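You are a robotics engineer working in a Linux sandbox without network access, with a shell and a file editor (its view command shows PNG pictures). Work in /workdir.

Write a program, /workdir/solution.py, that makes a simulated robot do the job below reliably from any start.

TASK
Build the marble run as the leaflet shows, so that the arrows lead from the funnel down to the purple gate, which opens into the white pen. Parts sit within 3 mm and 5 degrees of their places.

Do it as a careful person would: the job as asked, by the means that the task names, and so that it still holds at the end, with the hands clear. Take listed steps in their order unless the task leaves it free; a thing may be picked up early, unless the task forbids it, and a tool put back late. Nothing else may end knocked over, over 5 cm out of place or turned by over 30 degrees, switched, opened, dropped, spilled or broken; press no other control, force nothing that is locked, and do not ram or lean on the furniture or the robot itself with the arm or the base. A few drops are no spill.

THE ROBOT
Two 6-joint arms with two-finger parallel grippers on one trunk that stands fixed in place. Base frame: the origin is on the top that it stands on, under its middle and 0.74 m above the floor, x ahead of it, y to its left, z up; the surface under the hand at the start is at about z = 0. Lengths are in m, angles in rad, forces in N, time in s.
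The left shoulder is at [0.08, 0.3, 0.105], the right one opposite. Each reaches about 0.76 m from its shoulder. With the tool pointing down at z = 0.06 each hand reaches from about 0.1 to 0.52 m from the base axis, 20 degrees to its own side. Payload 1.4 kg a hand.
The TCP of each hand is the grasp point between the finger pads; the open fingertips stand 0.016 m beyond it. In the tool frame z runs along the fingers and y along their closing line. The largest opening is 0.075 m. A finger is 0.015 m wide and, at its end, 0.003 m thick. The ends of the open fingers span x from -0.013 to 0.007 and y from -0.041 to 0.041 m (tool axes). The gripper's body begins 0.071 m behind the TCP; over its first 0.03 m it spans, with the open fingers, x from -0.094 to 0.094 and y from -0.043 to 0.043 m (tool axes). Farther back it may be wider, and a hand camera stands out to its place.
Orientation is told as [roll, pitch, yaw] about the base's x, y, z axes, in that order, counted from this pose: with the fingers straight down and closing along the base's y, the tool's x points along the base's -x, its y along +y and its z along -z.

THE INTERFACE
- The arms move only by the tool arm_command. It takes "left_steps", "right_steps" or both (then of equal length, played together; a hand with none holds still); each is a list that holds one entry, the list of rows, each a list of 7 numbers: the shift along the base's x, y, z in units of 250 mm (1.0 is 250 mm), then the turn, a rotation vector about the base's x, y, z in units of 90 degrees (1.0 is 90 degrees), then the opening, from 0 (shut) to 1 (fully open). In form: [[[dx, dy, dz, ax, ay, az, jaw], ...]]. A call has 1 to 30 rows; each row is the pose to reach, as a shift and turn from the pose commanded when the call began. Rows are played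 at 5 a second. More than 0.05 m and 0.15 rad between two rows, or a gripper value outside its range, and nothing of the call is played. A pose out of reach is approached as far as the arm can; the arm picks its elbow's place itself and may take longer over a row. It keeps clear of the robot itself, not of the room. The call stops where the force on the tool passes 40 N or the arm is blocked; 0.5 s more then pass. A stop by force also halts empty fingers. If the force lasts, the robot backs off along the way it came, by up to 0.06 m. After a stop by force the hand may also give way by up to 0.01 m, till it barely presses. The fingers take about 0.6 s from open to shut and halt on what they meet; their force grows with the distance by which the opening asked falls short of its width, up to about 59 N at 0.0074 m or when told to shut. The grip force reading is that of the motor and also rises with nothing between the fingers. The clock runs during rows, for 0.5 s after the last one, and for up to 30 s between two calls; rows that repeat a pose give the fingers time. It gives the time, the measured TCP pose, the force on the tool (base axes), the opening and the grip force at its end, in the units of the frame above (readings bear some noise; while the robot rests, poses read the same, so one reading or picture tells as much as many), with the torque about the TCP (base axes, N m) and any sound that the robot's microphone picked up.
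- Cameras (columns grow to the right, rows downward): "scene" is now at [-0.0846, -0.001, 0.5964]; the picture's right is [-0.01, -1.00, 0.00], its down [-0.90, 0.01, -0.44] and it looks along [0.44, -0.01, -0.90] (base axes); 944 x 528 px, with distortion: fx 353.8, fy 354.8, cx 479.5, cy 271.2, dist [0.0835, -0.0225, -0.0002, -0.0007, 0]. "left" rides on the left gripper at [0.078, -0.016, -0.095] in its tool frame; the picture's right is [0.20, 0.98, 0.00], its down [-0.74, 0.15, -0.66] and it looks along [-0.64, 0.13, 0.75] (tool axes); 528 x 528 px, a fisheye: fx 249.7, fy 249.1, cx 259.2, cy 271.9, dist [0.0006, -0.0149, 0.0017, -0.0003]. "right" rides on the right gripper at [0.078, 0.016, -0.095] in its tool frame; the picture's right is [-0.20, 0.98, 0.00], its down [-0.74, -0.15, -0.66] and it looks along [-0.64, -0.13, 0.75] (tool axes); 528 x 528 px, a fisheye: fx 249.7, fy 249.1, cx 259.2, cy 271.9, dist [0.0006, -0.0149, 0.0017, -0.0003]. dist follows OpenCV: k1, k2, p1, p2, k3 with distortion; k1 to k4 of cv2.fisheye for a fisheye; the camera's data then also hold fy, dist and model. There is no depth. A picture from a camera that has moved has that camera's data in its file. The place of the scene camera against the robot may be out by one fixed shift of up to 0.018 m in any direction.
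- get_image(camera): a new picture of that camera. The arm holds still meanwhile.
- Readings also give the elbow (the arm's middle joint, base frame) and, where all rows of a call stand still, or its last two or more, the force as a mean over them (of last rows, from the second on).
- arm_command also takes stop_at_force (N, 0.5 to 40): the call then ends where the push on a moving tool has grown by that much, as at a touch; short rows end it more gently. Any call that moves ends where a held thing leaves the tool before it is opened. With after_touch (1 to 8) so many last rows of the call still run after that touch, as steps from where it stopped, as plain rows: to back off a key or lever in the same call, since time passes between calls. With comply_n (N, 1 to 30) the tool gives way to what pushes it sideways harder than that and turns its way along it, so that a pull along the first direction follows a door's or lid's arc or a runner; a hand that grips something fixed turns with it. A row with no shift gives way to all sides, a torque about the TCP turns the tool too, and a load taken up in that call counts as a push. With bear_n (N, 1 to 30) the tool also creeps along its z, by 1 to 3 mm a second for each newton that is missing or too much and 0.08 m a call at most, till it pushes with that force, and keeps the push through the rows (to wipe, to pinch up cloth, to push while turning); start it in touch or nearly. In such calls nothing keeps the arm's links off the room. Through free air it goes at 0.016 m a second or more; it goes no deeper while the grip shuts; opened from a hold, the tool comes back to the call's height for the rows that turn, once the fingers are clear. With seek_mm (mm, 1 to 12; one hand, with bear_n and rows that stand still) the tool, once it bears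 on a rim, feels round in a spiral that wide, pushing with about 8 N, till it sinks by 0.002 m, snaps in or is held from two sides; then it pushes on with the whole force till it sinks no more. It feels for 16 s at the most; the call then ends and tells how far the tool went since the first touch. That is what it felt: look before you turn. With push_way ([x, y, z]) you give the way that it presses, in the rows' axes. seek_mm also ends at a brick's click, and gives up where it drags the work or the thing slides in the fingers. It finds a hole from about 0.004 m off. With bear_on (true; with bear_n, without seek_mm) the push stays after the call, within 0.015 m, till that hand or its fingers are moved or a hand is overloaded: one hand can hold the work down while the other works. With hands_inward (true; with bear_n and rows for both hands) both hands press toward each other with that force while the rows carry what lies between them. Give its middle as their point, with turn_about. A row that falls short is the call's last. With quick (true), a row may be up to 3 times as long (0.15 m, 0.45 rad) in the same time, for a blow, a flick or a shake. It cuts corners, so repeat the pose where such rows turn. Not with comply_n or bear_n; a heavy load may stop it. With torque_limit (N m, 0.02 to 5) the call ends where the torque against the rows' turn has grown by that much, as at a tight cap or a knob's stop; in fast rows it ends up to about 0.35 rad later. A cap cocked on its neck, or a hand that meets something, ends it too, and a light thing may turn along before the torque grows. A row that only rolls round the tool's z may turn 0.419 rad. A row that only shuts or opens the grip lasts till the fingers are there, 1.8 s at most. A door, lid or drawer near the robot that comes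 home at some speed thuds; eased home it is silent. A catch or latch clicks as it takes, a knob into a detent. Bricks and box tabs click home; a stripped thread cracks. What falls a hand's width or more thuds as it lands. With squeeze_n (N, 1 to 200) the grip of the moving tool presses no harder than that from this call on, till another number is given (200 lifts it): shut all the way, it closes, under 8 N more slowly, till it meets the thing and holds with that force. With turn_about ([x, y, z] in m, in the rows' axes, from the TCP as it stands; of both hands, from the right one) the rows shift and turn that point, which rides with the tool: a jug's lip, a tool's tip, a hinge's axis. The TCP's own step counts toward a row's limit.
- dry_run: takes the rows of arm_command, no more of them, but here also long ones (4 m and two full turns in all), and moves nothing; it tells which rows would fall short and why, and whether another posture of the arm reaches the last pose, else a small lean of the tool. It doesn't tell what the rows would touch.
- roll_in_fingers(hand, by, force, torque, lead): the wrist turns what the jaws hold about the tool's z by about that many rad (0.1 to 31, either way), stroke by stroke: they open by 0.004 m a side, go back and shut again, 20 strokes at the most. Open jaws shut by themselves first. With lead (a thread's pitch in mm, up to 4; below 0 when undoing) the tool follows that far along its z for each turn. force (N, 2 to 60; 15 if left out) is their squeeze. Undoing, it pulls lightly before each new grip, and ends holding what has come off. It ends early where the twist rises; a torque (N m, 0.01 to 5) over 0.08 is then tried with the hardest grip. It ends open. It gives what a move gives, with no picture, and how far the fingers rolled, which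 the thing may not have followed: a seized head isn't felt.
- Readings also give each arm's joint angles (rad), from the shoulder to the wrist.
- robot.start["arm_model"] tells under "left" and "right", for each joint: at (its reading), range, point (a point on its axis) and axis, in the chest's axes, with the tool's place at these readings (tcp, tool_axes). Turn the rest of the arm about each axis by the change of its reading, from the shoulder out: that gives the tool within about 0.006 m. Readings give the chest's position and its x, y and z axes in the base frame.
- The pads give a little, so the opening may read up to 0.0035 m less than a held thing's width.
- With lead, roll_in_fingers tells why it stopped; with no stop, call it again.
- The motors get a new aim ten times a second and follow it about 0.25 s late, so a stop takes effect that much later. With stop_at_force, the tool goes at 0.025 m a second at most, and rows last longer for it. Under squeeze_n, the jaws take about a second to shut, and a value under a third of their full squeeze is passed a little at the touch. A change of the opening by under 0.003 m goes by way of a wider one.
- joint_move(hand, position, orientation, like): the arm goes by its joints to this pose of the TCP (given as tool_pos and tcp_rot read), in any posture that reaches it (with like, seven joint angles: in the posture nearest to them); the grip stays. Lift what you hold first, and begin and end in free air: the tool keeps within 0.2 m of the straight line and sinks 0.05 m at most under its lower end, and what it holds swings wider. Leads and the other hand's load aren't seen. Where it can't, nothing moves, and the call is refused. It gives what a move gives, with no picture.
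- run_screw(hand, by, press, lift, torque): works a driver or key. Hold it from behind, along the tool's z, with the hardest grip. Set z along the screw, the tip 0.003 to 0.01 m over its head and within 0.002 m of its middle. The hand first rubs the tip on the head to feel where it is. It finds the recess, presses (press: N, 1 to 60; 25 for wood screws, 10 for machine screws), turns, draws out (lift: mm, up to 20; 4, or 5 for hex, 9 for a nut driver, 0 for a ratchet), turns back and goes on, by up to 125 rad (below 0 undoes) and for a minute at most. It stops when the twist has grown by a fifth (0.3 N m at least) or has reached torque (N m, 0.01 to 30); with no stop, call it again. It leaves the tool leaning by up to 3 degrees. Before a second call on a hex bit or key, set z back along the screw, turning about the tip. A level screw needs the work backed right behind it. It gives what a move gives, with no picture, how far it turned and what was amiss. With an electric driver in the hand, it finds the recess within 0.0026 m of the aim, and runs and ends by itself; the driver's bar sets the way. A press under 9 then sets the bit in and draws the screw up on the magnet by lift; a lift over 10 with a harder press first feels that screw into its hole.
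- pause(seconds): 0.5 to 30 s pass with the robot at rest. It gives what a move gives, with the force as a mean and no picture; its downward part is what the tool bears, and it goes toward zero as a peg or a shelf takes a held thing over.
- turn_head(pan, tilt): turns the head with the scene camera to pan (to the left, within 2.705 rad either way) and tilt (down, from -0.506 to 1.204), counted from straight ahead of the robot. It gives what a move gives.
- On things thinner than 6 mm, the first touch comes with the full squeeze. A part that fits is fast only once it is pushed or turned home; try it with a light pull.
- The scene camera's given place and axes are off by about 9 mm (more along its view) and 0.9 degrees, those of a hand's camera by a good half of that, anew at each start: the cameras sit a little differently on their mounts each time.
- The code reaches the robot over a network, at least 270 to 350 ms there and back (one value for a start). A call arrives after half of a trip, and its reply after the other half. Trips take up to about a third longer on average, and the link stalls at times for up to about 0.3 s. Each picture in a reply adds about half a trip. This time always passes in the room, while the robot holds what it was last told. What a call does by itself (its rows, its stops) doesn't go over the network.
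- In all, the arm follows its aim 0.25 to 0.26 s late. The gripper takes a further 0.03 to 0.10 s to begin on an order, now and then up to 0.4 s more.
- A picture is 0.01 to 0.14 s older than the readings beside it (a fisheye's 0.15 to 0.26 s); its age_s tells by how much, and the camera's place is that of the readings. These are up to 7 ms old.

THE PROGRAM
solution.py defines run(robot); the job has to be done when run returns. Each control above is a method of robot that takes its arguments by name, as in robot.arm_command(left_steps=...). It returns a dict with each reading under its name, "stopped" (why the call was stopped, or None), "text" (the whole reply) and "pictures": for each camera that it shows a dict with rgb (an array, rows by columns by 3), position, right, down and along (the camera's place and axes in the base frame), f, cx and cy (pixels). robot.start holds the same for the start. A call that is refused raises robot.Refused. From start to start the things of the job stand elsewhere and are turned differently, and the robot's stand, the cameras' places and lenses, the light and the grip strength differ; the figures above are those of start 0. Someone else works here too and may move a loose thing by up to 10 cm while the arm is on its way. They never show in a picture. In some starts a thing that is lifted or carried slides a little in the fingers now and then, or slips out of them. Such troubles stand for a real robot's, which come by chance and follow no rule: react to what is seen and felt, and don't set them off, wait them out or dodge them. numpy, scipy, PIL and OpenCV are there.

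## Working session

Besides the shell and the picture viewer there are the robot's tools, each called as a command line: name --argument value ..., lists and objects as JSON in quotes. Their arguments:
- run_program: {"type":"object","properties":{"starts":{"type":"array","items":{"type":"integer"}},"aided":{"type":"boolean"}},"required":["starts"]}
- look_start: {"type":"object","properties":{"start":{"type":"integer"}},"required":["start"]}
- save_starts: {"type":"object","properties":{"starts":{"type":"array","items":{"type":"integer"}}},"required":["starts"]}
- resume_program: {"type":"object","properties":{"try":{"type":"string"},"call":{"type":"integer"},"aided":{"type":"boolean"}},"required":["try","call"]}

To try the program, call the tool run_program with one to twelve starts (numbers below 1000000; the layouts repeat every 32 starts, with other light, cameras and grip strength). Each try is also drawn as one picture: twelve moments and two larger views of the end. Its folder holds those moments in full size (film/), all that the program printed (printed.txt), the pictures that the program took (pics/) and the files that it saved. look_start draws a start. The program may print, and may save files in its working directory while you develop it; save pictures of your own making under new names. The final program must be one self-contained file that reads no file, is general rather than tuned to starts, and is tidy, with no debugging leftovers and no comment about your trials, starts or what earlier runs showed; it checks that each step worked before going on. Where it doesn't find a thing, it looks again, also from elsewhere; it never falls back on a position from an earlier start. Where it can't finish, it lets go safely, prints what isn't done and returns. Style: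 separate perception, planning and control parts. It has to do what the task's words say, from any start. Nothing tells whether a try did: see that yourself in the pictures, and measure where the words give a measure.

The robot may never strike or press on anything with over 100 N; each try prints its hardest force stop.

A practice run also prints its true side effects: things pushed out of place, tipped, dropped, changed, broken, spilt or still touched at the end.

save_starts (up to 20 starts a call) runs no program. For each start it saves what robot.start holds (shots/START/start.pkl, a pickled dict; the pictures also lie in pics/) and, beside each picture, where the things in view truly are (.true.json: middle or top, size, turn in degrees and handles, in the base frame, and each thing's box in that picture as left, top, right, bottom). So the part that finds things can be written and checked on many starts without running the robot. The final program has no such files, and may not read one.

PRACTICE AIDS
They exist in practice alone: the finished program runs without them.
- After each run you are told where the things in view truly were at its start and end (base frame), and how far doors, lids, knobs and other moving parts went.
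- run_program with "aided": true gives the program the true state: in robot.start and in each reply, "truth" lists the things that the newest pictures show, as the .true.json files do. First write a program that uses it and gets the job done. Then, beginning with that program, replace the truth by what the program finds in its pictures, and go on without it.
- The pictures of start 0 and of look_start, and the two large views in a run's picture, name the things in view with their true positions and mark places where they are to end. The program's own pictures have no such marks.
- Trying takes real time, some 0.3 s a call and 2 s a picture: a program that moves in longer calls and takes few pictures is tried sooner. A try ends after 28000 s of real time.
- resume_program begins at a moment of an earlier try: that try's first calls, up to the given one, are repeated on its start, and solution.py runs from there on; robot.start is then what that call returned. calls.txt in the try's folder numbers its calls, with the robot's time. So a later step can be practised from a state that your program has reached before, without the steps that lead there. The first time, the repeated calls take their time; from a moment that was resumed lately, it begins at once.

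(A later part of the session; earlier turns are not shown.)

```bash
cd /workdir/dev; cat src/36_world.py
```

```text
# ======================================================================================
# Perception: one Kalman filter over the arms' errors, the cameras' mounts and the things
# ======================================================================================

TABLE_X = (-0.03, 0.72)


def spread(shift, turn):
    """Six standard deviations, from mm and degrees (one number or three each)."""
    return np.r_[np.ones(3) * shift * MM, np.ones(3) * turn * DEG]


IN_HAND = spread((1.5, 0.3, 1.5), (0.7, 2.0, 0.7))  # of a held part, in the hand's axes, after a grip or a carry
NUDGE = spread((1.5, 1.5, 0), (0, 0, 1.0))          # of a loose thing, between two visits


class Belief:
    """A Gaussian belief over blocks of six numbers."""

    def __init__(self):
        self.mean, self.cov = np.zeros(0), np.zeros((0, 0))

    def add(self, sigma):
        block = slice(len(self.mean), len(self.mean) + 6)
        self.mean, self.cov = np.pad(self.mean, (0, 6)), np.pad(self.cov, (0, 6))
        self.blur(block, sigma)
        return block

    def blur(self, block, sigma, axes=np.eye(3)):
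        root = np.kron(np.eye(2), axes) * sigma
        self.cov[block, block] += root @ root.T

    def tie(self, block, rows):
        """Lets a new block's error follow the others: by rows times theirs."""
        mix = np.eye(len(self.mean))
        mix[block] += rows
        self.cov = mix @ self.cov @ mix.T

    def fade(self, block, keep, sigma):
        """Keeps only a share of what is known of a block whose spread, unobserved, is sigma."""
        self.mean[block] *= keep
        self.cov[block] *= keep
        self.cov[:, block] *= keep
        self.blur(block, sigma * np.sqrt(1 - keep ** 2))


class Node:
    """An estimated pose: an anchor in the parent's axes (or the base frame), and a step from it."""

    def __init__(self, belief, parent, anchor, sigma):
        self.belief, self.parent, self.anchor = belief, parent, anchor
        self.block = belief.add(sigma)

    def attach(self, parent, anchor, sigma):
        self.parent, self.anchor = parent, anchor
        self.belief.fade(self.block, 0.0, sigma)

    def blur(self, sigma, axes=np.eye(3)):
        """Adds doubt along the parent's axes, or along other axes given in those."""
        self.belief.blur(self.block, sigma, axes)

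    @property
    def doubt(self):
        return np.sqrt(np.abs(np.diag(self.belief.cov)[self.block]))

    @property
    def local(self):
        return stepped(self.anchor, self.belief.mean[self.block])

    @property
    def pose(self):
        return self.parent.pose @ self.local if self.parent else self.local

    def twists(self):
        """How the pose moves (the origin's velocity, then the turn) with each number of the belief."""
        twists = self.parent.twists() if self.parent else np.zeros((6, len(self.belief.mean)))
        axes = self.parent.pose[:3, :3] if self.parent else np.eye(3)
        twists[:, self.block] = np.block([[axes, np.cross(self.pose[:3, 3], axes.T).T], [0 * axes, axes]])
        return twists


class Thing(Node):
    """A thing on the table (no parent), in a hand or seated on the board."""
    ON_TABLE = spread((8, 8, 0), (0, 0, 4))
    ASKEW = spread((0, 0, 2), (3, 3, 3))  # more, if it does not simply stand there

    def __init__(self, belief, kind, pose, camera):
        super().__init__(belief, None, pose, self.ON_TABLE)
        self.kind = kind
        self.heading_known = not kind.headings
        self.stance_known = True  # whether it stands, leans or lies
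        self.votes = np.zeros(len(kind.headings))  # for each turn from its present heading
        twists, ray = camera.twists(), pose[:3, 3] - camera.pose[:3, 3]
        moves = twists[:3] + np.cross(twists[3:].T, pose[:3, 3]).T
        belief.tie(self.block, np.r_[moves - np.outer(ray / ray[2], moves[2]), UP[:, None] * twists[3:]])
        self.blur(self.ASKEW * (pose[2, 3] > MM))

    @property
    def middle(self):
        return self.kind.middle(self.pose)

    @property
    def fallen(self):
        return self.kind.lies(self.pose)


class Hand:
    """Where a hand truly is for its joint readings."""
    DRIFT = np.array([2.0, 3.0, 3.0, 3.0, 3.0, 2.0]) * 1e-3  # joint errors that change with posture

    def __init__(self, belief, name, read_pose, camera_pose):
        self.belief, self.name = belief, name
        self.foot = Node(belief, None, frame(place=ARM_FOOT[name]), spread((8, 4, 4), (0.5, 1.0, 0.1)))
        self.offset = belief.add(np.array([0.7, 0.8, 1.0, 2.2, 2.0, 2.5]) * DEG)
        self.drift = belief.add(self.DRIFT)
        self.camera = Node(belief, self, inverse(read_pose) @ camera_pose, spread(4, 0.25))
        self.joints, self.slack, self.width = self.read_joints(read_pose), np.zeros(6), FULL_OPENING

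    def read_joints(self, read_pose):
        return solve_joints(shifted(read_pose, -ARM_FOOT[self.name]))

    def read_pose(self, joints):
        return shifted(link_poses(joints)[..., -1, :, :], ARM_FOOT[self.name])

    def moved_to(self, read_pose):
        change = self.read_joints(read_pose) - self.joints
        if np.isfinite(change).all():
            self.joints = self.joints + change
            self.slack = np.clip(self.slack - change, -BACKLASH, BACKLASH)
            self.belief.fade(self.drift, np.exp(-0.01 - length(change) / 1.5), self.DRIFT)

    @property
    def error(self):
        return self.belief.mean[self.offset] + self.belief.mean[self.drift] + self.slack

    def links(self, joints):
        """True poses of the joints and the hand at some readings."""
        return self.foot.pose @ link_poses(joints + self.error)

    def solve(self, poses):
        """The readings at which the hand truly has these poses."""
        return solve_joints(inverse(self.foot.pose) @ poses) - self.error

    @property
    def pose(self):
        return self.links(self.joints)[-1]

    def twists(self):
        twists = self.foot.twists()
        twists[:, self.offset] = twists[:, self.drift] = joint_twists(self.links(self.joints))
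        return twists

    def gripper(self):
        """Shapes and poses of the two fingers, then of the body."""
        pose = self.pose
        return [(FINGERS[side], pose @ upright(0, side * self.width / 2)) for side in (1, -1)] + [(GRIPPER_BODY, pose)]

    def balls(self, joints, opening, load=None):
        """Balls (..., n, 4) that cover the arm, then the hand, its fingers and its load."""
        links = self.links(joints)
        own = [HAND_BALLS, [np.r_[carry(self.camera.local, CAMERA_BALL[None, :3])[0], CAMERA_BALL[3]]], finger_balls(opening)]
        if load:
            skin = load.kind.shape.points
            own.append(np.pad(carry(load.local, skin[::len(skin) // 45]), ((0, 0), (0, 1))))
        own = np.concatenate(own)
        centres = np.concatenate([carry(links[..., joint, :, :], np.array([place])) for joint, place, _ in ARM_BALLS]
                                 + [carry(links[..., -1, :, :], own[:, :3])], -2)
        radii = np.r_[[radius for _, _, radius in ARM_BALLS], own[:, 3]]
        return np.concatenate([centres, np.broadcast_to(radii[:, None], centres.shape[:-1] + (1,))], -1)

    def screens(self, camera):
        """Balls that may hide things from a camera; its own gripper is drawn exactly and so left out."""
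        balls, links = self.balls(self.joints, self.width), self.links(self.joints)
        upper_arm = np.linspace(self.foot.pose[:3, 3] - 0.05 * UP, links[2, :3, 3], 10)
        return np.r_[np.c_[upper_arm, np.full(10, 0.05)], balls[:len(ARM_BALLS)] if camera is self.camera else balls]


@dataclass
class Sight:
    """A picture after it has been fitted."""
    picture: Picture
    camera: Node
    shown: dict = field(default_factory=dict)    # thing: number of outline points in view
    support: dict = field(default_factory=dict)  # thing: share of them that lie on an edge

    def confirms(self, thing):
        return self.shown.get(thing, 0) >= 12 and self.support[thing] >= 0.5

    def denies(self, thing):
        return self.shown.get(thing, 0) >= 25 and self.support[thing] < 0.35


class World:
    """All that is known of the robot and the table."""
    EDGE_SIGMA = 0.6      # pixels
    EDGES_PER_BODY = 25   # neighbouring edge points err alike, so more than these add nothing
    HEADING_MARGIN = 22   # mm^2

    def __init__(self, start):
        self.belief = Belief()
        self.hands = {name: Hand(self.belief, name, tool_pose(start, name), Picture(start["pictures"][name]).pose)
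                      for name in HANDS}
        self.head = Node(self.belief, None, np.eye(4), spread(8, 0.2))
        self.cameras = {name: hand.camera for name, hand in self.hands.items()}
        self.cameras["scene"] = Node(self.belief, self.head, np.eye(4), spread(5, 0.5))
        self.whites = {}
        self.things = []
        self.mirages = []  # kind and place of what a close look did not bear out
        self.lost = {}     # kind: where such a part was when it went missing
        self.table_y = (-0.35, 0.35)

    def all_of(self, kind):
        return [thing for thing in self.things if thing.kind is kind]

    def loose_parts(self):
        return [thing for thing in self.things if thing.kind in PARTS.values() and thing.parent is None]

    @property
    def board(self):
        return self.all_of(BOARD)[0]

    def tower(self):
        return [thing for thing in self.things if self.board in (thing, thing.parent)]

    def taken(self):
        return Room([(thing.kind.blocks, thing.pose) for thing in self.things])

    def forget(self, thing):
        self.things.remove(thing)
        self.lost[thing.kind] = thing.pose[:3, 3]

    def bodies(self, camera, but=None):
        """Shapes and poses, in a camera's axes, of the things and then of the camera's own gripper."""
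        bodies = [(thing.kind.shape, thing.pose) for thing in self.things if thing is not but]
        bodies += camera.parent.gripper() if isinstance(camera.parent, Hand) else []
        view = inverse(camera.pose)
        return [(shape, view @ pose) for shape, pose in bodies]

    def screened(self, camera, points):
        """Whether an arm stands between a camera and points given in its axes."""
        balls = np.concatenate([hand.screens(camera) for hand in self.hands.values()])
        centres = carry(inverse(camera.pose), balls[:, :3])
        along = unit(points) @ centres.T
        return ((length(centres) ** 2 - along ** 2 < (balls[:, 3] + 5 * MM) ** 2)
                & (along > balls[:, 3]) & (along < length(points)[:, None])).any(1)

    def take_in(self, name, data):
        """Starts a sight from a camera's new picture."""
        picture, camera = Picture(data), self.cameras[name]
        if name in self.hands:
            self.hands[name].moved_to(picture.pose @ inverse(camera.anchor))
        else:
            self.head.anchor = picture.pose
            self.head.blur(spread(0.7, 0.07))
        table = np.array(list(itertools.product(np.arange(0, 0.7, 0.015), np.arange(*self.table_y, 0.015), [0])))
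        points = carry(inverse(camera.pose), table)
        points = points[picture.shows(points)]
        points = points[cast(self.bodies(camera), unit(points))[0] > length(points)]
        white = table_grey(picture.sample(picture.project(points))) if len(points) >= 20 else None
        if white is not None:
            self.whites[name] = white
        picture.balance(self.whites.get(name, np.full(3, 150.0)))
        return Sight(picture, camera)

    def fit(self, sight):
        """Corrects the belief so that the outlines of things and fingers lie on the picture's edges."""
        picture, camera, belief = sight.picture, sight.camera, self.belief
        movers = self.things + [camera.parent] * 2 * isinstance(camera.parent, Hand)
        wanted = [i for i, mover in enumerate(movers) if getattr(mover, "kind", None) not in (LEAFLET, DISH)]
        values, vectors = np.linalg.eigh(belief.cov)
        root = (vectors * np.sqrt(np.abs(values)))[:, values > 1e-14]
        camera_twists = camera.twists()
        twists = np.array([(mover.twists() - camera_twists) @ root for mover in movers])
        prior, step = belief.mean.copy(), self._first_guess(sight, twists)
        for shrink in 0.6 ** np.arange(8):
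            belief.mean = prior + root @ step
            bodies = self.bodies(camera)
            borders = outline(picture, bodies, wanted)
            points = borders.seen_from([pose for _, pose in bodies])
            unsure = np.array([not getattr(mover, "heading_known", True) for mover in movers])
            keep = ~self.screened(camera, points) & ~(unsure[borders.body] & np.isin(borders.inner, INK))
            borders, points = borders[keep], points[keep]
            if not len(borders):
                belief.mean = prior
                return sight
            pull = np.einsum("ni,nij->nj", borders.normal, picture.slopes(points)) @ camera.pose[:3, :3].T
            rows = np.einsum("ni,nij->nj", np.c_[pull, np.cross(carry(camera.pose, points), pull)], twists[borders.body])
            spans = np.maximum(3, shrink * np.clip(3 + 2.5 * length(rows), 6, 24))
            offsets, quality = find_edges(picture, borders, picture.project(points), spans)
            counts = np.bincount(borders.body, minlength=len(movers))
            trust = (quality * np.minimum(1, self.EDGES_PER_BODY / counts[borders.body])
                     * np.where(borders.inner == COLOUR["brown"], 0.15, 1) / (self.EDGE_SIGMA * spans / 3) ** 2)
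            offsets = offsets + rows @ step
            for width in (1.0, 0.7, 0.5, 0.4, 0.33):
                weights = trust / (1 + ((offsets - rows @ step) / (width * spans)) ** 2) ** 2
                certainty = np.eye(len(step)) + rows.T @ (rows * weights[:, None])
                step = np.linalg.solve(certainty, rows.T @ (weights * offsets))
            if spans.max() <= 3:
                break
        belief.mean, belief.cov = prior + root @ step, root @ np.linalg.solve(certainty, root.T)
        on_edge = ramp(quality, 0, 2 * ANY_EDGE) * (np.abs(offsets - rows @ step) < 1.5)
        plain = ~np.isin(borders.inner, INK)
        for index, thing in enumerate(self.things):
            own = (borders.body == index) & plain
            sight.shown[thing], sight.support[thing] = own.sum(), on_edge[own].sum() / max(own.sum(), 1)
        return sight

    def _first_guess(self, sight, twists):
        """Where the camera may be far off, a step of the belief that puts the things on their colours."""
        picture, pose = sight.picture, sight.camera.pose
        standing = [i for i, thing in enumerate(self.things) if thing.kind.probes and thing.parent is None]
        if not standing:
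            return np.zeros(twists.shape[2])
        common = twists[standing].mean(0)
        hand = self.bodies(sight.camera)[len(self.things):]
        probes, doubt = [], 0.0
        for thing in (self.things[i] for i in standing if self.things[i].kind is not LEAFLET):
            for colour, points in thing.kind.probes.items():
                points = carry(thing.pose, MM * np.array(points, float))
                seen = carry(inverse(pose), points)
                points = points[picture.shows(seen, 20) & np.isinf(cast(hand, unit(seen))[0])]
                if len(points):
                    moves = common[:3] + np.cross(common[3:].T, points[:, None]).swapaxes(1, 2)
                    probes.append((colour, points, moves))
                    doubt = max(doubt, np.sqrt((moves[0] ** 2).sum()) * picture.focal[0] / length(points[0] - pose[:3, 3]))
        if doubt < 10:
            return np.zeros(twists.shape[2])
        basis = np.linalg.svd(common, full_matrices=False)[2]
        random, middle, width = np.random.default_rng(0), np.zeros(6), 1.2 * np.eye(6)
        for softness in (9, 6, 4, 3, 2):
            trials = middle + random.normal(size=(500, 6)) @ width
            score = -0.3 * (trials ** 2).sum(1)
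            for colour, points, moves in probes:
                moved = carry(inverse(pose), points + np.einsum("nij,tj->tni", moves @ basis.T, trials))
                layer = cv2.GaussianBlur(picture.colour_map(colour), (0, 0), softness)
                score += picture.sample(picture.project(moved), layer).sum(1)
            best = trials[np.argsort(-score)[:40]]
            middle, width = best.mean(0), 1.3 * np.linalg.cholesky(np.cov(best.T) + 1e-4 * np.eye(6)).T
        return middle @ basis

    def _seeds(self, sight, kind, taken):
        """Rough poses at which the picture may show a kind; one that went missing may lie, or be on the board."""
        margin, eye = kind.shape.reach + 20 * MM, sight.camera.pose[:3, 3]
        overhead = Overhead(sight.picture, inverse(sight.camera.pose),
                            *((low - margin, high + margin) for low, high in (TABLE_X, self.table_y)))

        def usable(seeds):
            seeds = [seed for seed in seeds if TABLE_X[0] < seed[0, 3] < TABLE_X[1] and self.table_y[0] < seed[1, 3] < self.table_y[1]]
            if kind in self.lost:
                raised = [shifted(seed, (eye - seed[:3, 3]) * BOARD_TOP / eye[2]) for seed in seeds]
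                deck = Room([(BOARD.blocks[:1], board.pose) for board in self.all_of(BOARD)])
                seeds = [high if deck.gaps(high[None, :3, 3])[0] < MM else low for low, high in zip(seeds, raised)]
            return list(itertools.islice((seed for seed in seeds if not taken.holds(kind, seed)), 16))

        seeds = usable(colour_seeds(overhead, kind) if kind.probes else rim_seeds(overhead, 27.5 * MM, 42 * MM))
        if kind not in self.lost:
            return seeds
        blobs = seeds[:3] if kind.probes else sorted(
            usable(pale_seeds(overhead)), key=lambda seed: length(seed[:3, 3] - self.lost[kind]))[:5]
        return seeds + [blob @ fall for blob in blobs for fall in kind.falls]

    def search(self, sight, kind):
        """Poses of things of a kind that the picture shows and that are not known yet, the best first."""
        if kind is LEAFLET:
            return self._seeds(sight, kind, Room())[:1]
        taken, view, trials, found = self.taken(), self.view(sight), [], []
        for seed in self._seeds(sight, kind, taken):
            lying = kind.lies(seed)
            score, pose, _ = view.polish(kind, seed, turns=3 if lying else 1)
            disproved = self.disproved(kind, kind.middle(pose), 12 * MM)
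            trials.append((score - 0.15 * disproved - 0.05 * lying, pose))
        remoteness = 0.15 * sight.picture.fisheye  # in a hand's picture, what is far shows too little of itself
        for score, pose in sorted(trials, key=lambda trial: remoteness * np.log(length((view.base @ trial[1])[:3, 3])) - trial[0]):
            if score > 0.45 and not taken.holds(kind, pose):
                found.append(pose)
                taken.add(kind.blocks, pose)
        return found

    def disproved(self, kind, point, within):
        """How often a part of that kind was looked for in vain near a point."""
        return sum(seen is kind and length(place - point) < within for seen, place in self.mirages)

    def missing(self):
        return EXPECTED - Counter(thing.kind for thing in self.things)

    def complete(self, sight):
        """Adds those of the missing things that the picture clearly shows."""
        known = len(self.things)
        for kind, count in self.missing().items():
            for pose in self.search(sight, kind)[:count]:
                self.things.append(Thing(self.belief, kind, pose, sight.camera))
                self.things[-1].stance_known = kind not in self.lost
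        if len(self.things) > known:
            self.fit(sight)
            self.things[known:] = [thing for thing in self.things[known:]
                                   if thing.kind in (LEAFLET, DISH) or sight.support.get(thing, 0) >= 0.55]

    def _lookalike(self, sight, kind, points):
        """For points in the camera's axes: how far off a known thing is that way, and if it has the kind's colour."""
        depth, colour, owner = cast(self.bodies(sight.camera), unit(points))
        gaudy = [index for index, thing in enumerate(self.things) if thing.kind in (LEAFLET, DISH)]
        return depth, (colour == COLOUR[kind.colour]) | np.isin(owner, gaudy)

    def traces(self, sight, kind):
        """Strength and place of each patch of a part's colour that no known thing accounts for."""
        picture, view = sight.picture, inverse(sight.camera.pose)
        overhead, eye = Overhead(picture, view, TABLE_X, self.table_y), sight.camera.pose[:3, 3]
        cells = np.stack(np.broadcast_arrays(overhead.xs[:, None], overhead.ys, 20 * MM), -1)
        depth, alike = (values.reshape(cells.shape[:2]) for values in self._lookalike(sight, kind, carry(view, cells.reshape(-1, 3))))
        tinted = picture.colour_map(kind.colour) * ramp(picture.rgb.max(-1), 0.2, 0.6)
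        patches = cv2.blur(overhead.sample(tinted, 20 * MM) * ~ndimage.binary_dilation(alike), (7, 7))
        return [(patches[i, j], eye + unit(cells[i, j] - eye) * min(length(cells[i, j] - eye), depth[i, j] - 20 * MM))
                for i, j in overhead.peaks(patches, 0.2)]

    def note(self, sight, quarry):
        """Passes a sight on to the search for a part that is not among the known things."""
        def blind(points):
            depth, alike = self._lookalike(sight, quarry.kind, points)
            return alike | (depth < length(points)) | self.screened(sight.camera, points)

        quarry.add(self.view(sight), blind)

    def adopt(self, sight, kind, pose):
        """Adds a part at a pose that may be any at all, if the picture bears it out."""
        thing = Thing(self.belief, kind, pose, sight.camera)
        thing.blur(spread(1.5, 2.0))
        self.things.append(thing)
        if not self.fit(sight).confirms(thing):
            self.things.pop()
        return thing in self.things

    def view(self, sight, but=None):
        return View(sight.picture, inverse(sight.camera.pose), self.bodies(sight.camera, but))

    def follow_board(self, sight):
        """Moves the board, with all that is on it, to where the picture shows it, if it has been shifted."""
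        board, trials = self.board, []
        anchor = board.anchor
        for x, y in itertools.product(np.roll(np.arange(-5, 6), -5) * 24 * MM, repeat=2):
            board.anchor = shifted(anchor, (x, y, 0))
            trials.append(self.view(sight, board).polish(BOARD, board.pose, turns=3))
        board.anchor = anchor
        score, pose, _ = max(trials, key=lambda trial: trial[0])
        if score > trials[0][2] + 0.2:
            board.attach(None, pose, Thing.ON_TABLE)
            self.fit(sight)

    def follow_slide(self, sight, thing):
        """Moves a held part along the finger pads to where the picture shows it, if it has slid there."""
        hand, view = thing.parent, self.view(sight, thing)
        pads = frame(hand.pose[:3, :3] @ axis_turn(0, np.pi / 2), carry(hand.pose, -PAD * UP[None])[0])
        trials = []
        for pivot in np.array([0, -18, 18, -36, 36]) * DEG:
            trials.append(view.polish(thing.kind, pads @ upright(0, 0, 0, pivot) @ inverse(pads) @ thing.pose, pads[:3, :3], turns=4))
            if trials[0][0] > 0.5:
                break
        score, pose, _ = max(trials, key=lambda trial: trial[0])
        if score > trials[0][2] + 0.12:
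            thing.attach(hand, inverse(hand.pose) @ pose, IN_HAND)

    def judge_heading(self, sight, thing, least=0.0):
        """Turns a chute or the gate to the heading that suits the looks at it best, and notes if that is sure.

        Turns under least are left out.
        """
        kind, camera = thing.kind, sight.camera
        thing.votes += heading_scores(sight.picture, kind, inverse(camera.pose) @ thing.pose, self.bodies(camera, thing))
        turns, best = np.array(kind.headings), thing.votes.argmax()
        margin = thing.votes[best] - thing.votes[np.abs(wrap(turns - turns[best])) > 35 * DEG].max()
        if thing.votes[best] > thing.votes[0] + 3 and abs(wrap(turns[best])) > least:
            thing.anchor = frame(thing.anchor[:3, :3] @ axis_turn(2, turns[best]), thing.anchor[:3, 3])
            thing.votes = np.roll(thing.votes, -best)
            thing.blur(spread(0, (0, 0, 6)))
        thing.heading_known = margin > self.HEADING_MARGIN
```

```bash
cd /workdir/dev; cat src/60_control.py; sed -n 1,260p src/70_job.py
```

```text
# ======================================================================================
# Control
# ======================================================================================

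class Setback(Exception):
    """A step did not go as planned; the job looks again and goes on from what it sees."""


def miss(pose, goal):
    """How far a pose is from a goal, with a turn counted at the distance of a part's end."""
    step = pose_step(pose, goal)
    return np.hypot(length(step[:3]), 60 * MM * length(step[3:]))


class Arm:
    """Moves one arm, allowing for its soft and sticky joints."""
    STILL = 0.4e-3  # joint changes below this are not worth making
    URGE = 0.02     # the most by which a joint is aimed beyond its usual lag

    def __init__(self, robot, hand):
        self.robot, self.hand = robot, hand
        self.readings = robot.start
        self.aimed = tool_pose(robot.start, hand.name)
        self.in_step = False  # whether aimed is exactly what the robot holds as its command
        self.opening = FULL_OPENING
        self.way = np.zeros(6)  # in which each joint moved last

    def _note(self, readings):
        self.readings = readings
        self.hand.moved_to(tool_pose(readings, self.hand.name))
        self.hand.width = readings[self.hand.name + "_grip_width"]

    def get_in_step(self):
        """In free air, makes the present pose the commanded one."""
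        if not self.in_step:
            name = self.hand.name
            place, turn, joints = (list(self.readings[name + key]) for key in ("_tool_pos", "_tcp_rot", "_joint angles"))
            self.aimed = tool_pose(self.readings, name)
            self._note(self.robot.joint_move(hand=name, position=place, orientation=turn, like=joints))
            self.in_step = True

    def rest(self):
        """Lets the arm and the fingers come to rest after a mishap, which may also have changed its command."""
        self._note(self.robot.pause(seconds=0.5))
        self.in_step = False

    def _play(self, aims):
        """Plays poses as rows, with more in between where they lie too far apart."""
        poses = [self.aimed]
        for aim in aims:
            start, step = poses[-1], pose_step(poses[-1], aim)
            count = 1 + int(max(length(step[:3]) / 0.048, length(step[3:]) / 0.145))
            poses += [stepped(start, step * (i + 1) / count) for i in range(count)]
        for first in range(1, len(poses), 30):
            batch = poses[first:first + 30]
            rows = [[*(pose_step(self.aimed, pose) / np.repeat([0.25, np.pi / 2], 3)).tolist(), self.opening / FULL_OPENING]
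                    for pose in batch]
            self._note(self.robot.arm_command(**{self.hand.name + "_steps": [rows]}))
            self.aimed = batch[-1]
            if self.readings["stopped"] or any(words in self.readings["text"] for words in ("out of reach", "would meet")):
                self.aimed, self.in_step = tool_pose(self.readings, self.hand.name), False
                self.way = np.zeros(6)
                raise Setback(f"the {self.hand.name} arm stopped short: {self.readings['stopped'] or 'out of reach'}")

    def follow(self, path, push=np.zeros(3), extra=0.0):
        """Leads the arm along rows of joint readings, aiming extra beyond them; push is a force to end with."""
        joints, aims = self.hand.joints, []
        for row in path:
            moving = np.abs(row - joints) > self.STILL
            self.way, joints = np.where(moving, np.sign(row - joints), self.way), np.where(moving, row, joints)
            aims.append(row + self.way * FRICTION_LAG + extra)
        if push.any():
            links = self.hand.links(path[-1])
            give = joint_twists(links).T @ np.r_[push, np.cross(links[-1, :3, 3], push)] / STIFFNESS
            aims += [aims[-1] + share * give for share in (0.5, 1.0)]
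        self._play(self.hand.read_pose(np.array(aims + aims[-1:])))

    def straight(self, *goals, stride=15 * MM, push=np.zeros(3), extra=0.0):
        """Takes the hand in straight lines through some true poses."""
        hand, poses = self.hand, []
        for start, goal in zip((hand.pose, *goals), goals):
            step, count = pose_step(start, goal), 1 + int(miss(start, goal) / stride)
            poses += [stepped(start, step * (i + 1) / count) for i in range(count)]
        path = hand.solve(np.array(poses))
        if not (np.minimum(path - JOINT_LOW, JOINT_HIGH - path) > 0).all():
            raise Setback(f"the {hand.name} hand cannot go straight to its aim")
        self.follow(path + hand.slack - np.clip(hand.slack - (path - hand.joints), -BACKLASH, BACKLASH), push, extra)

    def reach(self, goal, tolerance, tries=4):
        """Goes straight to a true pose, and again while it is not there, urging the joints that fell short."""
        extra = np.zeros(6)
        for leniency in 1.3 ** np.arange(tries):
            if miss(self.hand.pose, goal) > leniency * tolerance:
                self.straight(goal, extra=extra)
                short = self.hand.solve(goal) - self.hand.joints
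                extra = np.clip(extra + 0.6 * short, -self.URGE, self.URGE) * (short * self.way > 0)

    def relax(self):
        """Takes the push off whatever the hand touches, without moving it."""
        self.way = np.zeros(6)
        self.follow([self.hand.joints])

    def set_opening(self, opening):
        if abs(opening - self.opening) > 3 * MM:
            self.opening = opening
            self._play([self.aimed])


# ======================================================================================
# The job
# ======================================================================================

HOVER = SPIGOT + 7 * MM
SEATING_PUSH = -6.0 * UP
SEAT_SEARCH = MM * np.array([(0, 0, 0), (0, 0, 0)] + circle(1.6, 0)[::2])
GAP_TOLERANCE = 2.5 * MM
GATE_TOLERANCE = 2.5 * DEG
EMPTY = 10 * MM  # shut fingers that read less hold nothing
MAX_DETOURS = 5  # carries in a row that fill no slot
MAX_SETBACKS = 10  # in a row
MAX_STEPS = 120

# Swing of each parked arm, then the head's pan and tilt; between them they show the whole table.
OUTLOOKS = ((0.0, 0.0, 1.0), (-0.5, 0.0, 1.0), (-0.5, 0.6, 1.0), (-0.5, -0.6, 1.0), (0.7, 0.0, 1.15))
SCOUTED = ((0.2, 0.05), (0.4, 0.0), (0.5, 0.25), (0.35, 0.5), (0.1, 0.5))  # x, and y to the hand's side


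class Job:
    def __init__(self, robot):
        self.robot = robot
        self.world = World(robot.start)
        self.planner = Planner(self.world)
        self.arms = {hand: Arm(robot, hand) for hand in self.world.hands.values()}
        self.slots = design_slots()
        self.built = False
        self.detours = 0
        self.calibrated = set()
        self.head = None
        self.searched = None  # what was still missing after the last full search
        self.aimed_at = None  # hand and pose of the last hold that was chosen
        self.way_out = None  # hand, opening and run that lead off the part that the fingers are at

    # ---- looking ----

    def picture(self, camera):
        return self.world.take_in(camera, self.robot.get_image(camera=camera)["pictures"][camera])

    def look(self, hand):
        return self.world.fit(self.picture(hand.name))

    def scene(self, outlook):
        swing, *head = outlook
        for hand in self.arms:
            self.park(hand, swing * SIDE[hand.name])
        if head != self.head:
            self.robot.turn_head(pan=head[0], tilt=head[1])
            self.head = head
        return self.picture("scene")

    def forget(self, thing):
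        self.world.forget(thing)
        for slot in self.slots:
            if slot.part is thing:
                slot.part = None

    def disbelieve(self, thing, sight):
        """Gives up a part that a close look does not bear out; the same look may show where it is now."""
        self.world.mirages.append((thing.kind, thing.middle))
        self.forget(thing)
        self.world.complete(sight)
        raise Setback(f"the {thing.kind.name} is not to be seen where it was")

    def all_found(self):
        missing = self.world.missing() - Counter([DISH])
        return not missing or missing == self.searched

    def survey(self):
        """Brings the belief up to date with the table, looking from elsewhere for what is missing."""
        world, doubted, traces = self.world, [], []
        for outlook in OUTLOOKS:
            sight = self.scene(outlook)
            if not world.things:
                world.table_y = table_edges(sight.picture, inverse(sight.camera.pose))
            else:
                world.fit(sight)
            if world.all_of(BOARD) and not sight.confirms(world.board):
                world.follow_board(sight)
            for thing in filter(sight.denies, world.loose_parts()):
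                print(f"The {thing.kind.name} is no longer where it was.")
                self.forget(thing)
            doubted += [slot.part for slot in self.slots if sight.denies(slot.part) and slot.part not in doubted]
            world.complete(sight)
            if self.all_found():
                break
            traces += [(strength, kind, point) for kind in world.missing() if kind in world.lost and kind.probes
                       for strength, point in world.traces(sight, kind)]
        self.park_both()
        if not world.all_of(BOARD):
            raise Setback("the board is not to be seen")
        for thing in doubted:
            self.verify(thing)
        for _, kind, point in sorted(traces, key=lambda trace: -trace[0])[:12]:
            if kind in world.missing() and not world.disproved(kind, point, 30 * MM):
                self.hunt(kind, point)
        for hand in self.arms:
            self.scout(hand)
        self.searched = world.missing() - Counter([DISH])

    def scout(self, hand):
        """While a part is missing, looks for it with a hand's camera, first where it was last."""
        world = self.world
        last = [world.lost[kind] * [1, 1, 0] for kind in world.missing() if kind in world.lost]
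        for point in last + [np.array([x, y * SIDE[hand.name], 0]) for x, y in SCOUTED]:
            if self.all_found() or not set(world.missing()) & set(PARTS.values()):
                break
            self.calibrate(hand)
            if sight := self.look_at(hand, point, 0.15):
                world.complete(sight)
        self.park(hand)

    def hunt(self, kind, point):
        """Looks from several sides at a place where a part may lie in any way at all; whether it is there."""
        world, found = self.world, False
        quarry = Quarry(kind, point, world.taken())
        for hand in self.hands_for(point):
            earlier = []
            while len(earlier) < 3 and (sight := self.look_at(hand, point, 0.11, earlier)):
                earlier.append(hand.camera.pose[:3, 3])
                world.note(sight, quarry)
            pose = quarry.locate() if len(earlier) == 3 else None
            found = pose is not None and world.adopt(sight, kind, pose)
            if found:
                self.look_at(hand, kind.middle(pose), 0.09, earlier[-1:])
                break
        world.mirages += [] if found else [(kind, point)]
        self.park_both()
        return found

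    def hands_for(self, point):
        """Yields the hands that may look at a point, the handier first, with the other one parked."""
        for hand in sorted(self.arms, key=lambda hand: abs(length(point - ARM_FOOT[hand.name]) - 0.3)):
            self.park_both()
            self.calibrate(hand)
            yield hand

    def close_look(self, thing):
        for hand in self.hands_for(thing.middle):
            if sight := self.look_at(hand, thing.middle, 0.1):
                return sight
        return None

    def verify(self, thing):
        """Looks from near by at a seated part that the scene camera did not see in its place."""
        sight = self.close_look(thing)
        if sight and sight.denies(thing):
            self.disbelieve(thing, sight)
        self.park_both()

    def examine(self, thing):
        """Finds a part anew from near by, after a mishap that may have left it lying or leaning."""
        world, kind, point = self.world, thing.kind, thing.middle
        thing.stance_known = True
        if sight := self.close_look(thing):
            self.forget(thing)
            known = list(world.things)
            world.complete(sight)
            for anew in [anew for anew in world.all_of(kind) if anew not in known]:
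                anew.stance_known = anew.pose[2, 3] < MM and sight.support[anew] > 0.75
                if anew.stance_known:
                    return
                point = anew.middle
                self.forget(anew)
            if not self.hunt(kind, point):
                raise Setback(f"the {kind.name} is not to be seen where it seemed to be")

    def look_at(self, hand, point, distance, shunned=()):
        """Takes a look with a hand's camera, if possible not from the shunned places; None if there is no view."""
        margin = (15 if hand in self.calibrated else 45) * MM
        joints = self.planner.vantage(hand, point, distance, margin, shunned)
        path = None if joints is None else self.planner.route(hand, joints, FULL_OPENING)
        if path is None:
            return None
        self.arms[hand].set_opening(FULL_OPENING)
        self.arms[hand].follow(path)
        return self.look(hand)

    def calibrate(self, hand):
        """Learns where a hand truly is from a few looks at known things, before it comes near any."""
        if hand not in self.calibrated:
            parts = sorted((thing for thing in self.world.things if thing.kind in PARTS.values()),
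                           key=lambda thing: length(thing.pose[:2, 3] - [0.32, 0.2 * SIDE[hand.name]]))
            earlier = []
            for thing in parts[:1] + [self.world.board] + parts[1:3]:
                self.look_at(hand, thing.pose[:3, 3], 0.1, earlier)
                earlier.append(hand.camera.pose[:3, 3])
            self.calibrated.add(hand)

    def inspect(self, hand, thing, turn_doubt):
        """Looks at a chute or the gate from near by until it is sure which way it points."""
        point, earlier = carry(thing.pose, 20 * MM * UP[None])[0], []
        for _ in range(6):
            if thing.heading_known and thing.doubt[5] < turn_doubt:
                break
            behind_spout = [point - thing.pose[:3, 0] + UP] * (2 if thing.votes.any() and len(thing.kind.sockets) == 1 else 0)
            thing.blur(NUDGE * (thing.parent is None))
            sight = self.look_at(hand, point, 0.06, earlier + behind_spout)
            if sight is None:
                break
            if sight.denies(thing):
                self.disbelieve(thing, sight)
            earlier.append(hand.camera.pose[:3, 3])
            self.world.judge_heading(sight, thing)
            self.world.fit(sight)

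    def find_heading(self, thing):
        for hand in self.hands_for(thing.middle):
            self.inspect(hand, thing, 3.0 * DEG)
            if thing.heading_known:
                break
        thing.heading_known = True

    def recheck_heading(self, sight, thing):
        """Lets one more look judge which way a part points."""
        if thing.kind.headings:
            before = thing.pose
            self.world.judge_heading(sight, thing, least=25 * DEG)
            thing.heading_known = True
            if miss(before, thing.pose) > 10 * MM:
                raise Setback(f"the {thing.kind.name} points another way than it seemed to")

    # ---- moving ----

    def travel(self, hand, joints, load=None):
        path = self.planner.route(hand, joints, max(hand.width, self.arms[hand].opening), load)
        if path is None:
            raise Setback(f"no free way for the {hand.name} arm")
        self.arms[hand].follow(path)

    def park(self, hand, swing=0.0):
        parked = PARKED + [swing, 0, 0, 0, 0, 0]
        if np.abs(hand.joints - parked).max() > 0.05:
            self.travel(hand, parked)
        self.arms[hand].get_in_step()

    def park_both(self):
        """Parks the arm that is out of its place first."""
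        for hand in sorted(self.arms, key=lambda hand: -np.abs(hand.joints - PARKED).max()):
            self.park(hand)

    def unfold(self):
        """Raises both arms from their start, out of the scene camera's view."""
        for hand, arm in self.arms.items():
            arm.get_in_step()
            for goal in (np.r_[hand.joints[0], PARKED[1:]], PARKED):
                arm.follow(np.linspace(hand.joints, goal, 2 + int(np.abs(goal - hand.joints).max() / 0.08))[1:])

    # ---- one carry ----

    def choose_hold(self, hand, thing, holds, width, on_tower):
        choice = self.planner.best_hold(hand, thing, holds, width, on_tower)
        if choice is None:
            raise Setback(f"the {hand.name} hand has no room at the {thing.kind.name}")
        self.aimed_at = hand, choice[0]
        return choice

    def take(self, move):
        hand, thing, arm = move.hand, move.thing, self.arms[move.hand]
        on_tower = thing.pose[2, 3] > FIRST_FOOT / 2
```

```bash
cd /workdir/dev; sed -n 260,520p src/70_job.py; cat hook.py
```

```text
        on_tower = thing.pose[2, 3] > FIRST_FOOT / 2
        hold, way = self.choose_hold(hand, thing, (thing.pose @ move.grasp)[None], move.width, on_tower)
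        arm.set_opening(way.opening(move.width))
        self.travel(hand, hand.solve(way.entry(hold)))
        thing.blur(NUDGE)
        for _ in range(3):
            sight = self.look(hand)
            if not sight.confirms(thing):
                self.disbelieve(thing, sight)
            hold = thing.pose @ move.grasp
            if miss(hand.pose, way.entry(hold)) < 6 * MM:
                break
            arm.reach(way.entry(hold), 2 * MM)
        self.recheck_heading(sight, thing)
        arm.reach(way.entry(hold), 3 * MM, tries=2)
        self.way_out = hand, arm.opening, way
        thing.stance_known = False
        arm.reach(hold, 1.5 * MM)
        if miss(hand.pose, hold) > 6 * MM:
            raise Setback(f"the fingers did not get around the {thing.kind.name}")
        grasp = inverse(thing.pose) @ hand.pose
        arm.set_opening(0.0)
        if move.width == SPIGOT_WIDTH and hand.width > TUBE_WIDTH - 3 * MM:
            move.width = TUBE_WIDTH
        if abs(hand.width + PAD_GIVE - move.width) > 3 * MM:
            raise Setback(f"the fingers did not close on the {thing.kind.name}")
        local, yaw_doubt = inverse(grasp), thing.doubt[5]
        local[1, 3] = inverse(move.grasp)[1, 3]
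        thing.attach(hand, local, IN_HAND)
        thing.stance_known = True
        thing.blur(np.r_[0, 0, 0, 0, 0, yaw_doubt * (not thing.kind.round)], local[:3, :3])
        self.way_out = None
        arm.straight(shifted(hand.pose, way.lift(on_tower)))
        self.check_load(hand, thing)

    def check_load(self, hand, thing, doubt=1.0, insist=True):
        """Sees how a part lies in the fingers now."""
        thing.blur(doubt * IN_HAND)
        sight = self.picture(hand.name)
        if hand.width < EMPTY:
            raise Setback(f"the {thing.kind.name} has slipped out of the fingers")
        self.world.follow_slide(sight, thing)
        if not self.world.fit(sight).confirms(thing) and insist:
            raise Setback(f"the {thing.kind.name} is not in the fingers as it should be")
        return sight

    def seat_of(self, slot):
        """The pose in which a part sits on the spigots below its slot, as they really stand."""
        pose = self.world.board.pose @ slot.on_board
        if slot.storey == 0:
            return pose
        below = [next(other for other in self.slots if other.storey == slot.storey - 1 and peg in other.pegs)
                 for peg in slot.pegs]
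        spigots = np.array([carry(other.part.pose, np.array([[other.kind.sockets[other.pegs.index(peg)], 0, STOREY]]))[0]
                            for peg, other in zip(slot.pegs, below)])
        run = spigots[-1] - spigots[0]
        return upright(*spigots.mean(0), np.arctan2(run[1], run[0]) if len(spigots) > 1 else yaw_of(pose))

    def bring(self, move):
        """Carries the held part over its goal; gives the turn of a round part there, and the way."""
        hand, thing, on_tower = move.hand, move.thing, move.slot is not None
        goal = self.seat_of(move.slot) if on_tower else move.goal
        turns = upright(0, 0, 0, (yaw_of(move.goal) - yaw_of(goal) + AROUND) if thing.kind.round else np.zeros(1))
        hold, way = self.choose_hold(hand, thing, goal @ turns @ inverse(thing.local), move.width, on_tower)
        turn = inverse(goal) @ hold @ thing.local
        self.travel(hand, hand.solve(shifted(hold, way.lift(on_tower))), thing)
        sight, tower = self.check_load(hand, thing, insist=on_tower), self.world.tower()
        if on_tower and any(map(sight.denies, tower)) and not any(map(sight.confirms, tower)):
            raise Setback("the board is not to be seen where it was")
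        return turn, way

    def put_down(self, move):
        hand, thing, arm = move.hand, move.thing, self.arms[move.hand]
        turn, way = self.bring(move)
        hold = move.goal @ turn @ inverse(thing.local)
        arm.reach(shifted(hold, 5 * MM * UP), 2 * MM)
        arm.straight(hold, stride=4 * MM, push=-3.0 * UP)
        self.let_go(move, way, thing.pose if thing.fallen else upright(*thing.pose[:2, 3], 0, yaw_of(thing.pose)))
        sight = self.look(hand)
        if not sight.confirms(thing):
            self.disbelieve(thing, sight)
        self.detours += 1
        if self.detours > MAX_DETOURS:
            raise Setback("the parts are only being moved about")

    def unload(self, hand, thing):
        move = self.planner.unloading(hand, thing)
        if move is None:
            raise Setback(f"there is no free place for the {thing.kind.name}")
        self.put_down(move)

    def lower_on(self, move, turn, aside):
        """One try at putting the held part on its spigots; gives how far aside it came down if it meets a rim."""
        hand, thing, slot, arm = move.hand, move.thing, move.slot, self.arms[move.hand]

        def hold(height, aside=0.0):
            return shifted(self.seat_of(slot) @ turn, aside + height * UP) @ inverse(thing.local)

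        for _ in range(3):
            arm.straight(hold(HOVER), stride=5 * MM)
            self.check_load(hand, thing, 0.5)
            if miss(hand.pose, hold(HOVER)) < 4 * MM:
                break
        arm.straight(hold(SPIGOT + 1.5 * MM, aside), hold(2 * MM, aside), stride=2.2 * MM)
        if self.gap_under(thing, slot) < 7 * MM:
            arm.straight(hold(0.0), stride=4 * MM, push=SEATING_PUSH)
        arm.relax()
        thing.blur(0.7 * IN_HAND)
        self.look(hand)
        if self.gap_under(thing, slot) < 4.5 * MM:
            return None
        astray = (thing.pose[:3, 3] - self.seat_of(slot)[:3, 3] - aside) * [1, 1, 0]
        arm.straight(shifted(hand.pose, (hold(HOVER + 8 * MM) - hand.pose)[2, 3] * UP), stride=6 * MM)
        return astray

    def seat(self, move):
        turn, way = self.bring(move)
        trim = np.zeros(3)
        for aside in SEAT_SEARCH:
            astray = self.lower_on(move, turn, aside + trim)
            if astray is None:
                break
            trim = np.clip(0.5 * (trim - astray), -1.5 * MM, 1.5 * MM)
        else:
            raise Setback(f"the {move.thing.kind.name} would not go on to its spigot")
        self.let_go(move, way, self.settled(move.thing, move.slot))
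        if move.slot in self.slots:
            self.check_seat(move.hand, move.thing, move.slot)

    def gap_under(self, thing, slot):
        sockets = np.array([[x, 0, 0] for x in thing.kind.sockets])
        return (carry(thing.pose, sockets) - carry(self.seat_of(slot), sockets))[:, 2].max()

    def settled(self, thing, slot):
        """The pose of a part that sits fully on its spigots; on a single one it may have any turn."""
        seat = self.seat_of(slot)
        return seat if len(slot.pegs) == 2 else upright(*seat[:3, 3], yaw_of(thing.pose))

    def let_go(self, move, way, pose):
        hand, arm = move.hand, self.arms[move.hand]
        arm.relax()
        move.thing.attach(None, pose, (1.5 if move.slot else 3.0) * NUDGE)
        self.way_out = hand, way.opening(move.width), way
        self.back_off()

    def back_off(self):
        (hand, opening, way), self.way_out = self.way_out, None
        self.arms[hand].set_opening(opening)
        self.arms[hand].straight(way.entry(hand.pose))

    def check_seat(self, hand, thing, slot):
        """Measures how a part sits that has been let go; unless it sits right, it stays a loose one."""
        board, turnable = self.world.board, bool(thing.kind.headings) and len(slot.pegs) == 1

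        def attach(sigma):
            thing.attach(board, inverse(board.pose) @ self.settled(thing, slot), sigma)

        try:
            attach(spread((0.7, 0.7, 2.0), (1.0, 1.0, 3.0 if turnable else 0.3)))
            board.blur(spread((0.5, 0.5, 0), (0, 0, 0.2)))
            sight = self.look(hand)
            if sight.denies(thing):
                raise Setback(f"the {thing.kind.name} did not stay in its place")
            self.recheck_heading(sight, thing)
            if self.gap_under(thing, slot) > GAP_TOLERANCE:
                raise Setback(f"the {thing.kind.name} does not sit down fully")
            if turnable:
                self.inspect(hand, thing, 0.8 * DEG)
                thing.heading_known = True
                if abs(wrap(yaw_of(thing.pose) - yaw_of(board.pose @ slot.on_board))) > GATE_TOLERANCE:
                    raise Setback(f"the {thing.kind.name} is not turned right")
        except Setback:
            thing.attach(None, thing.pose, spread(1.0, 0.7))
            raise
        attach(spread(0.3, (0.3, 0.3, 1.0 if turnable else 0.15)))
        slot.part, self.detours = thing, 0

    def withdraw(self):
        """Gets both hands empty and away from the work, whatever they were doing."""
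        if self.way_out:
            self.back_off()
        for thing in [thing for thing in self.world.things if isinstance(thing.parent, Hand)]:
            hand = thing.parent
            if hand.width < EMPTY:
                self.forget(thing)
            else:
                self.unload(hand, thing)
        self.park_both()

    # ---- the whole ----

    def open_slots(self):
        """The unfilled slots of the lowest storey that has any."""
        empty = [slot for slot in self.slots if slot.part is None]
        return [slot for slot in empty if slot.storey == empty[0].storey]

    def advance(self, slots):
        """Takes the next step toward filling these slots."""
        for thing in self.world.loose_parts():
            if not thing.stance_known:
                return self.examine(thing)
            if not thing.heading_known and thing.kind in [slot.kind for slot in slots]:
                return self.find_heading(thing)
        move = self.planner.next_move(slots)
        if move is None:
            raise Setback("no way to go on with the " + ", ".join(map(str, slots)))
        if move.hand not in self.calibrated:
            return self.calibrate(move.hand)
        if not move.thing.heading_known:
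            return self.find_heading(move.thing)
        self.take(move)
        if move.slot:
            self.seat(move)
        elif move.goal is None:
            self.unload(move.hand, move.thing)
        else:
            self.put_down(move)

    def step(self):
        self.withdraw()
        self.survey()
        if self.open_slots():
            self.advance(self.open_slots())
        else:
            self.built = True

    def attempt(self, action):
        """Whether an action went through; a setback is told and noted for the plans that follow."""
        self.aimed_at = None
        try:
            action()
            return True
        except (Setback, self.robot.Refused) as setback:
            print(f"Setback: {setback}.")
        self.planner.failures += [self.aimed_at] if self.aimed_at else []
        self.searched = None
        for arm in self.arms.values():
            arm.rest()
        return False

    def run(self):
        self.attempt(self.unfold)
        setbacks = 0
        for _ in range(MAX_STEPS):
            setbacks = 0 if self.attempt(self.step) else setbacks + 1
            if self.built:
                return print("The marble run is built.")
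            if setbacks == MAX_SETBACKS:
                break
        any(self.attempt(self.withdraw) for _ in range(3))
        print("Not done:", ", ".join(str(slot) for slot in self.slots if slot.part is None))


def run(robot):
    Job(robot).run()


# ---- development hook ----
import pickle as _pk, time as _tm, traceback as _tb
_run=run
class _Rec:
    def __init__(s,r): s._r=r;s.start=r.start;s.Refused=r.Refused;s._f=open('log.pkl','wb');s._n=0;s._put('start',{},r.start)
    def _put(s,name,k,out):
        o=dict(out)
        if 'pictures' in o: o['pictures']={c:{a:b for a,b in p.items() if a!='rgb'} for c,p in o['pictures'].items()}
        _pk.dump((name,k,o),s._f);s._f.flush()
    def __getattr__(s,name):
        def call(**k):
            try: out=getattr(s._r,name)(**k)
            except s.Refused as e: s._put(name,k,{'refused':str(e)});raise
            s._put(name,k,out);return out
        return call
def run(robot):
    try: _run(_Rec(robot))
    except Exception: print(_tb.format_exc()[-900:])
    print('cpu',round(_tm.process_time()))
```

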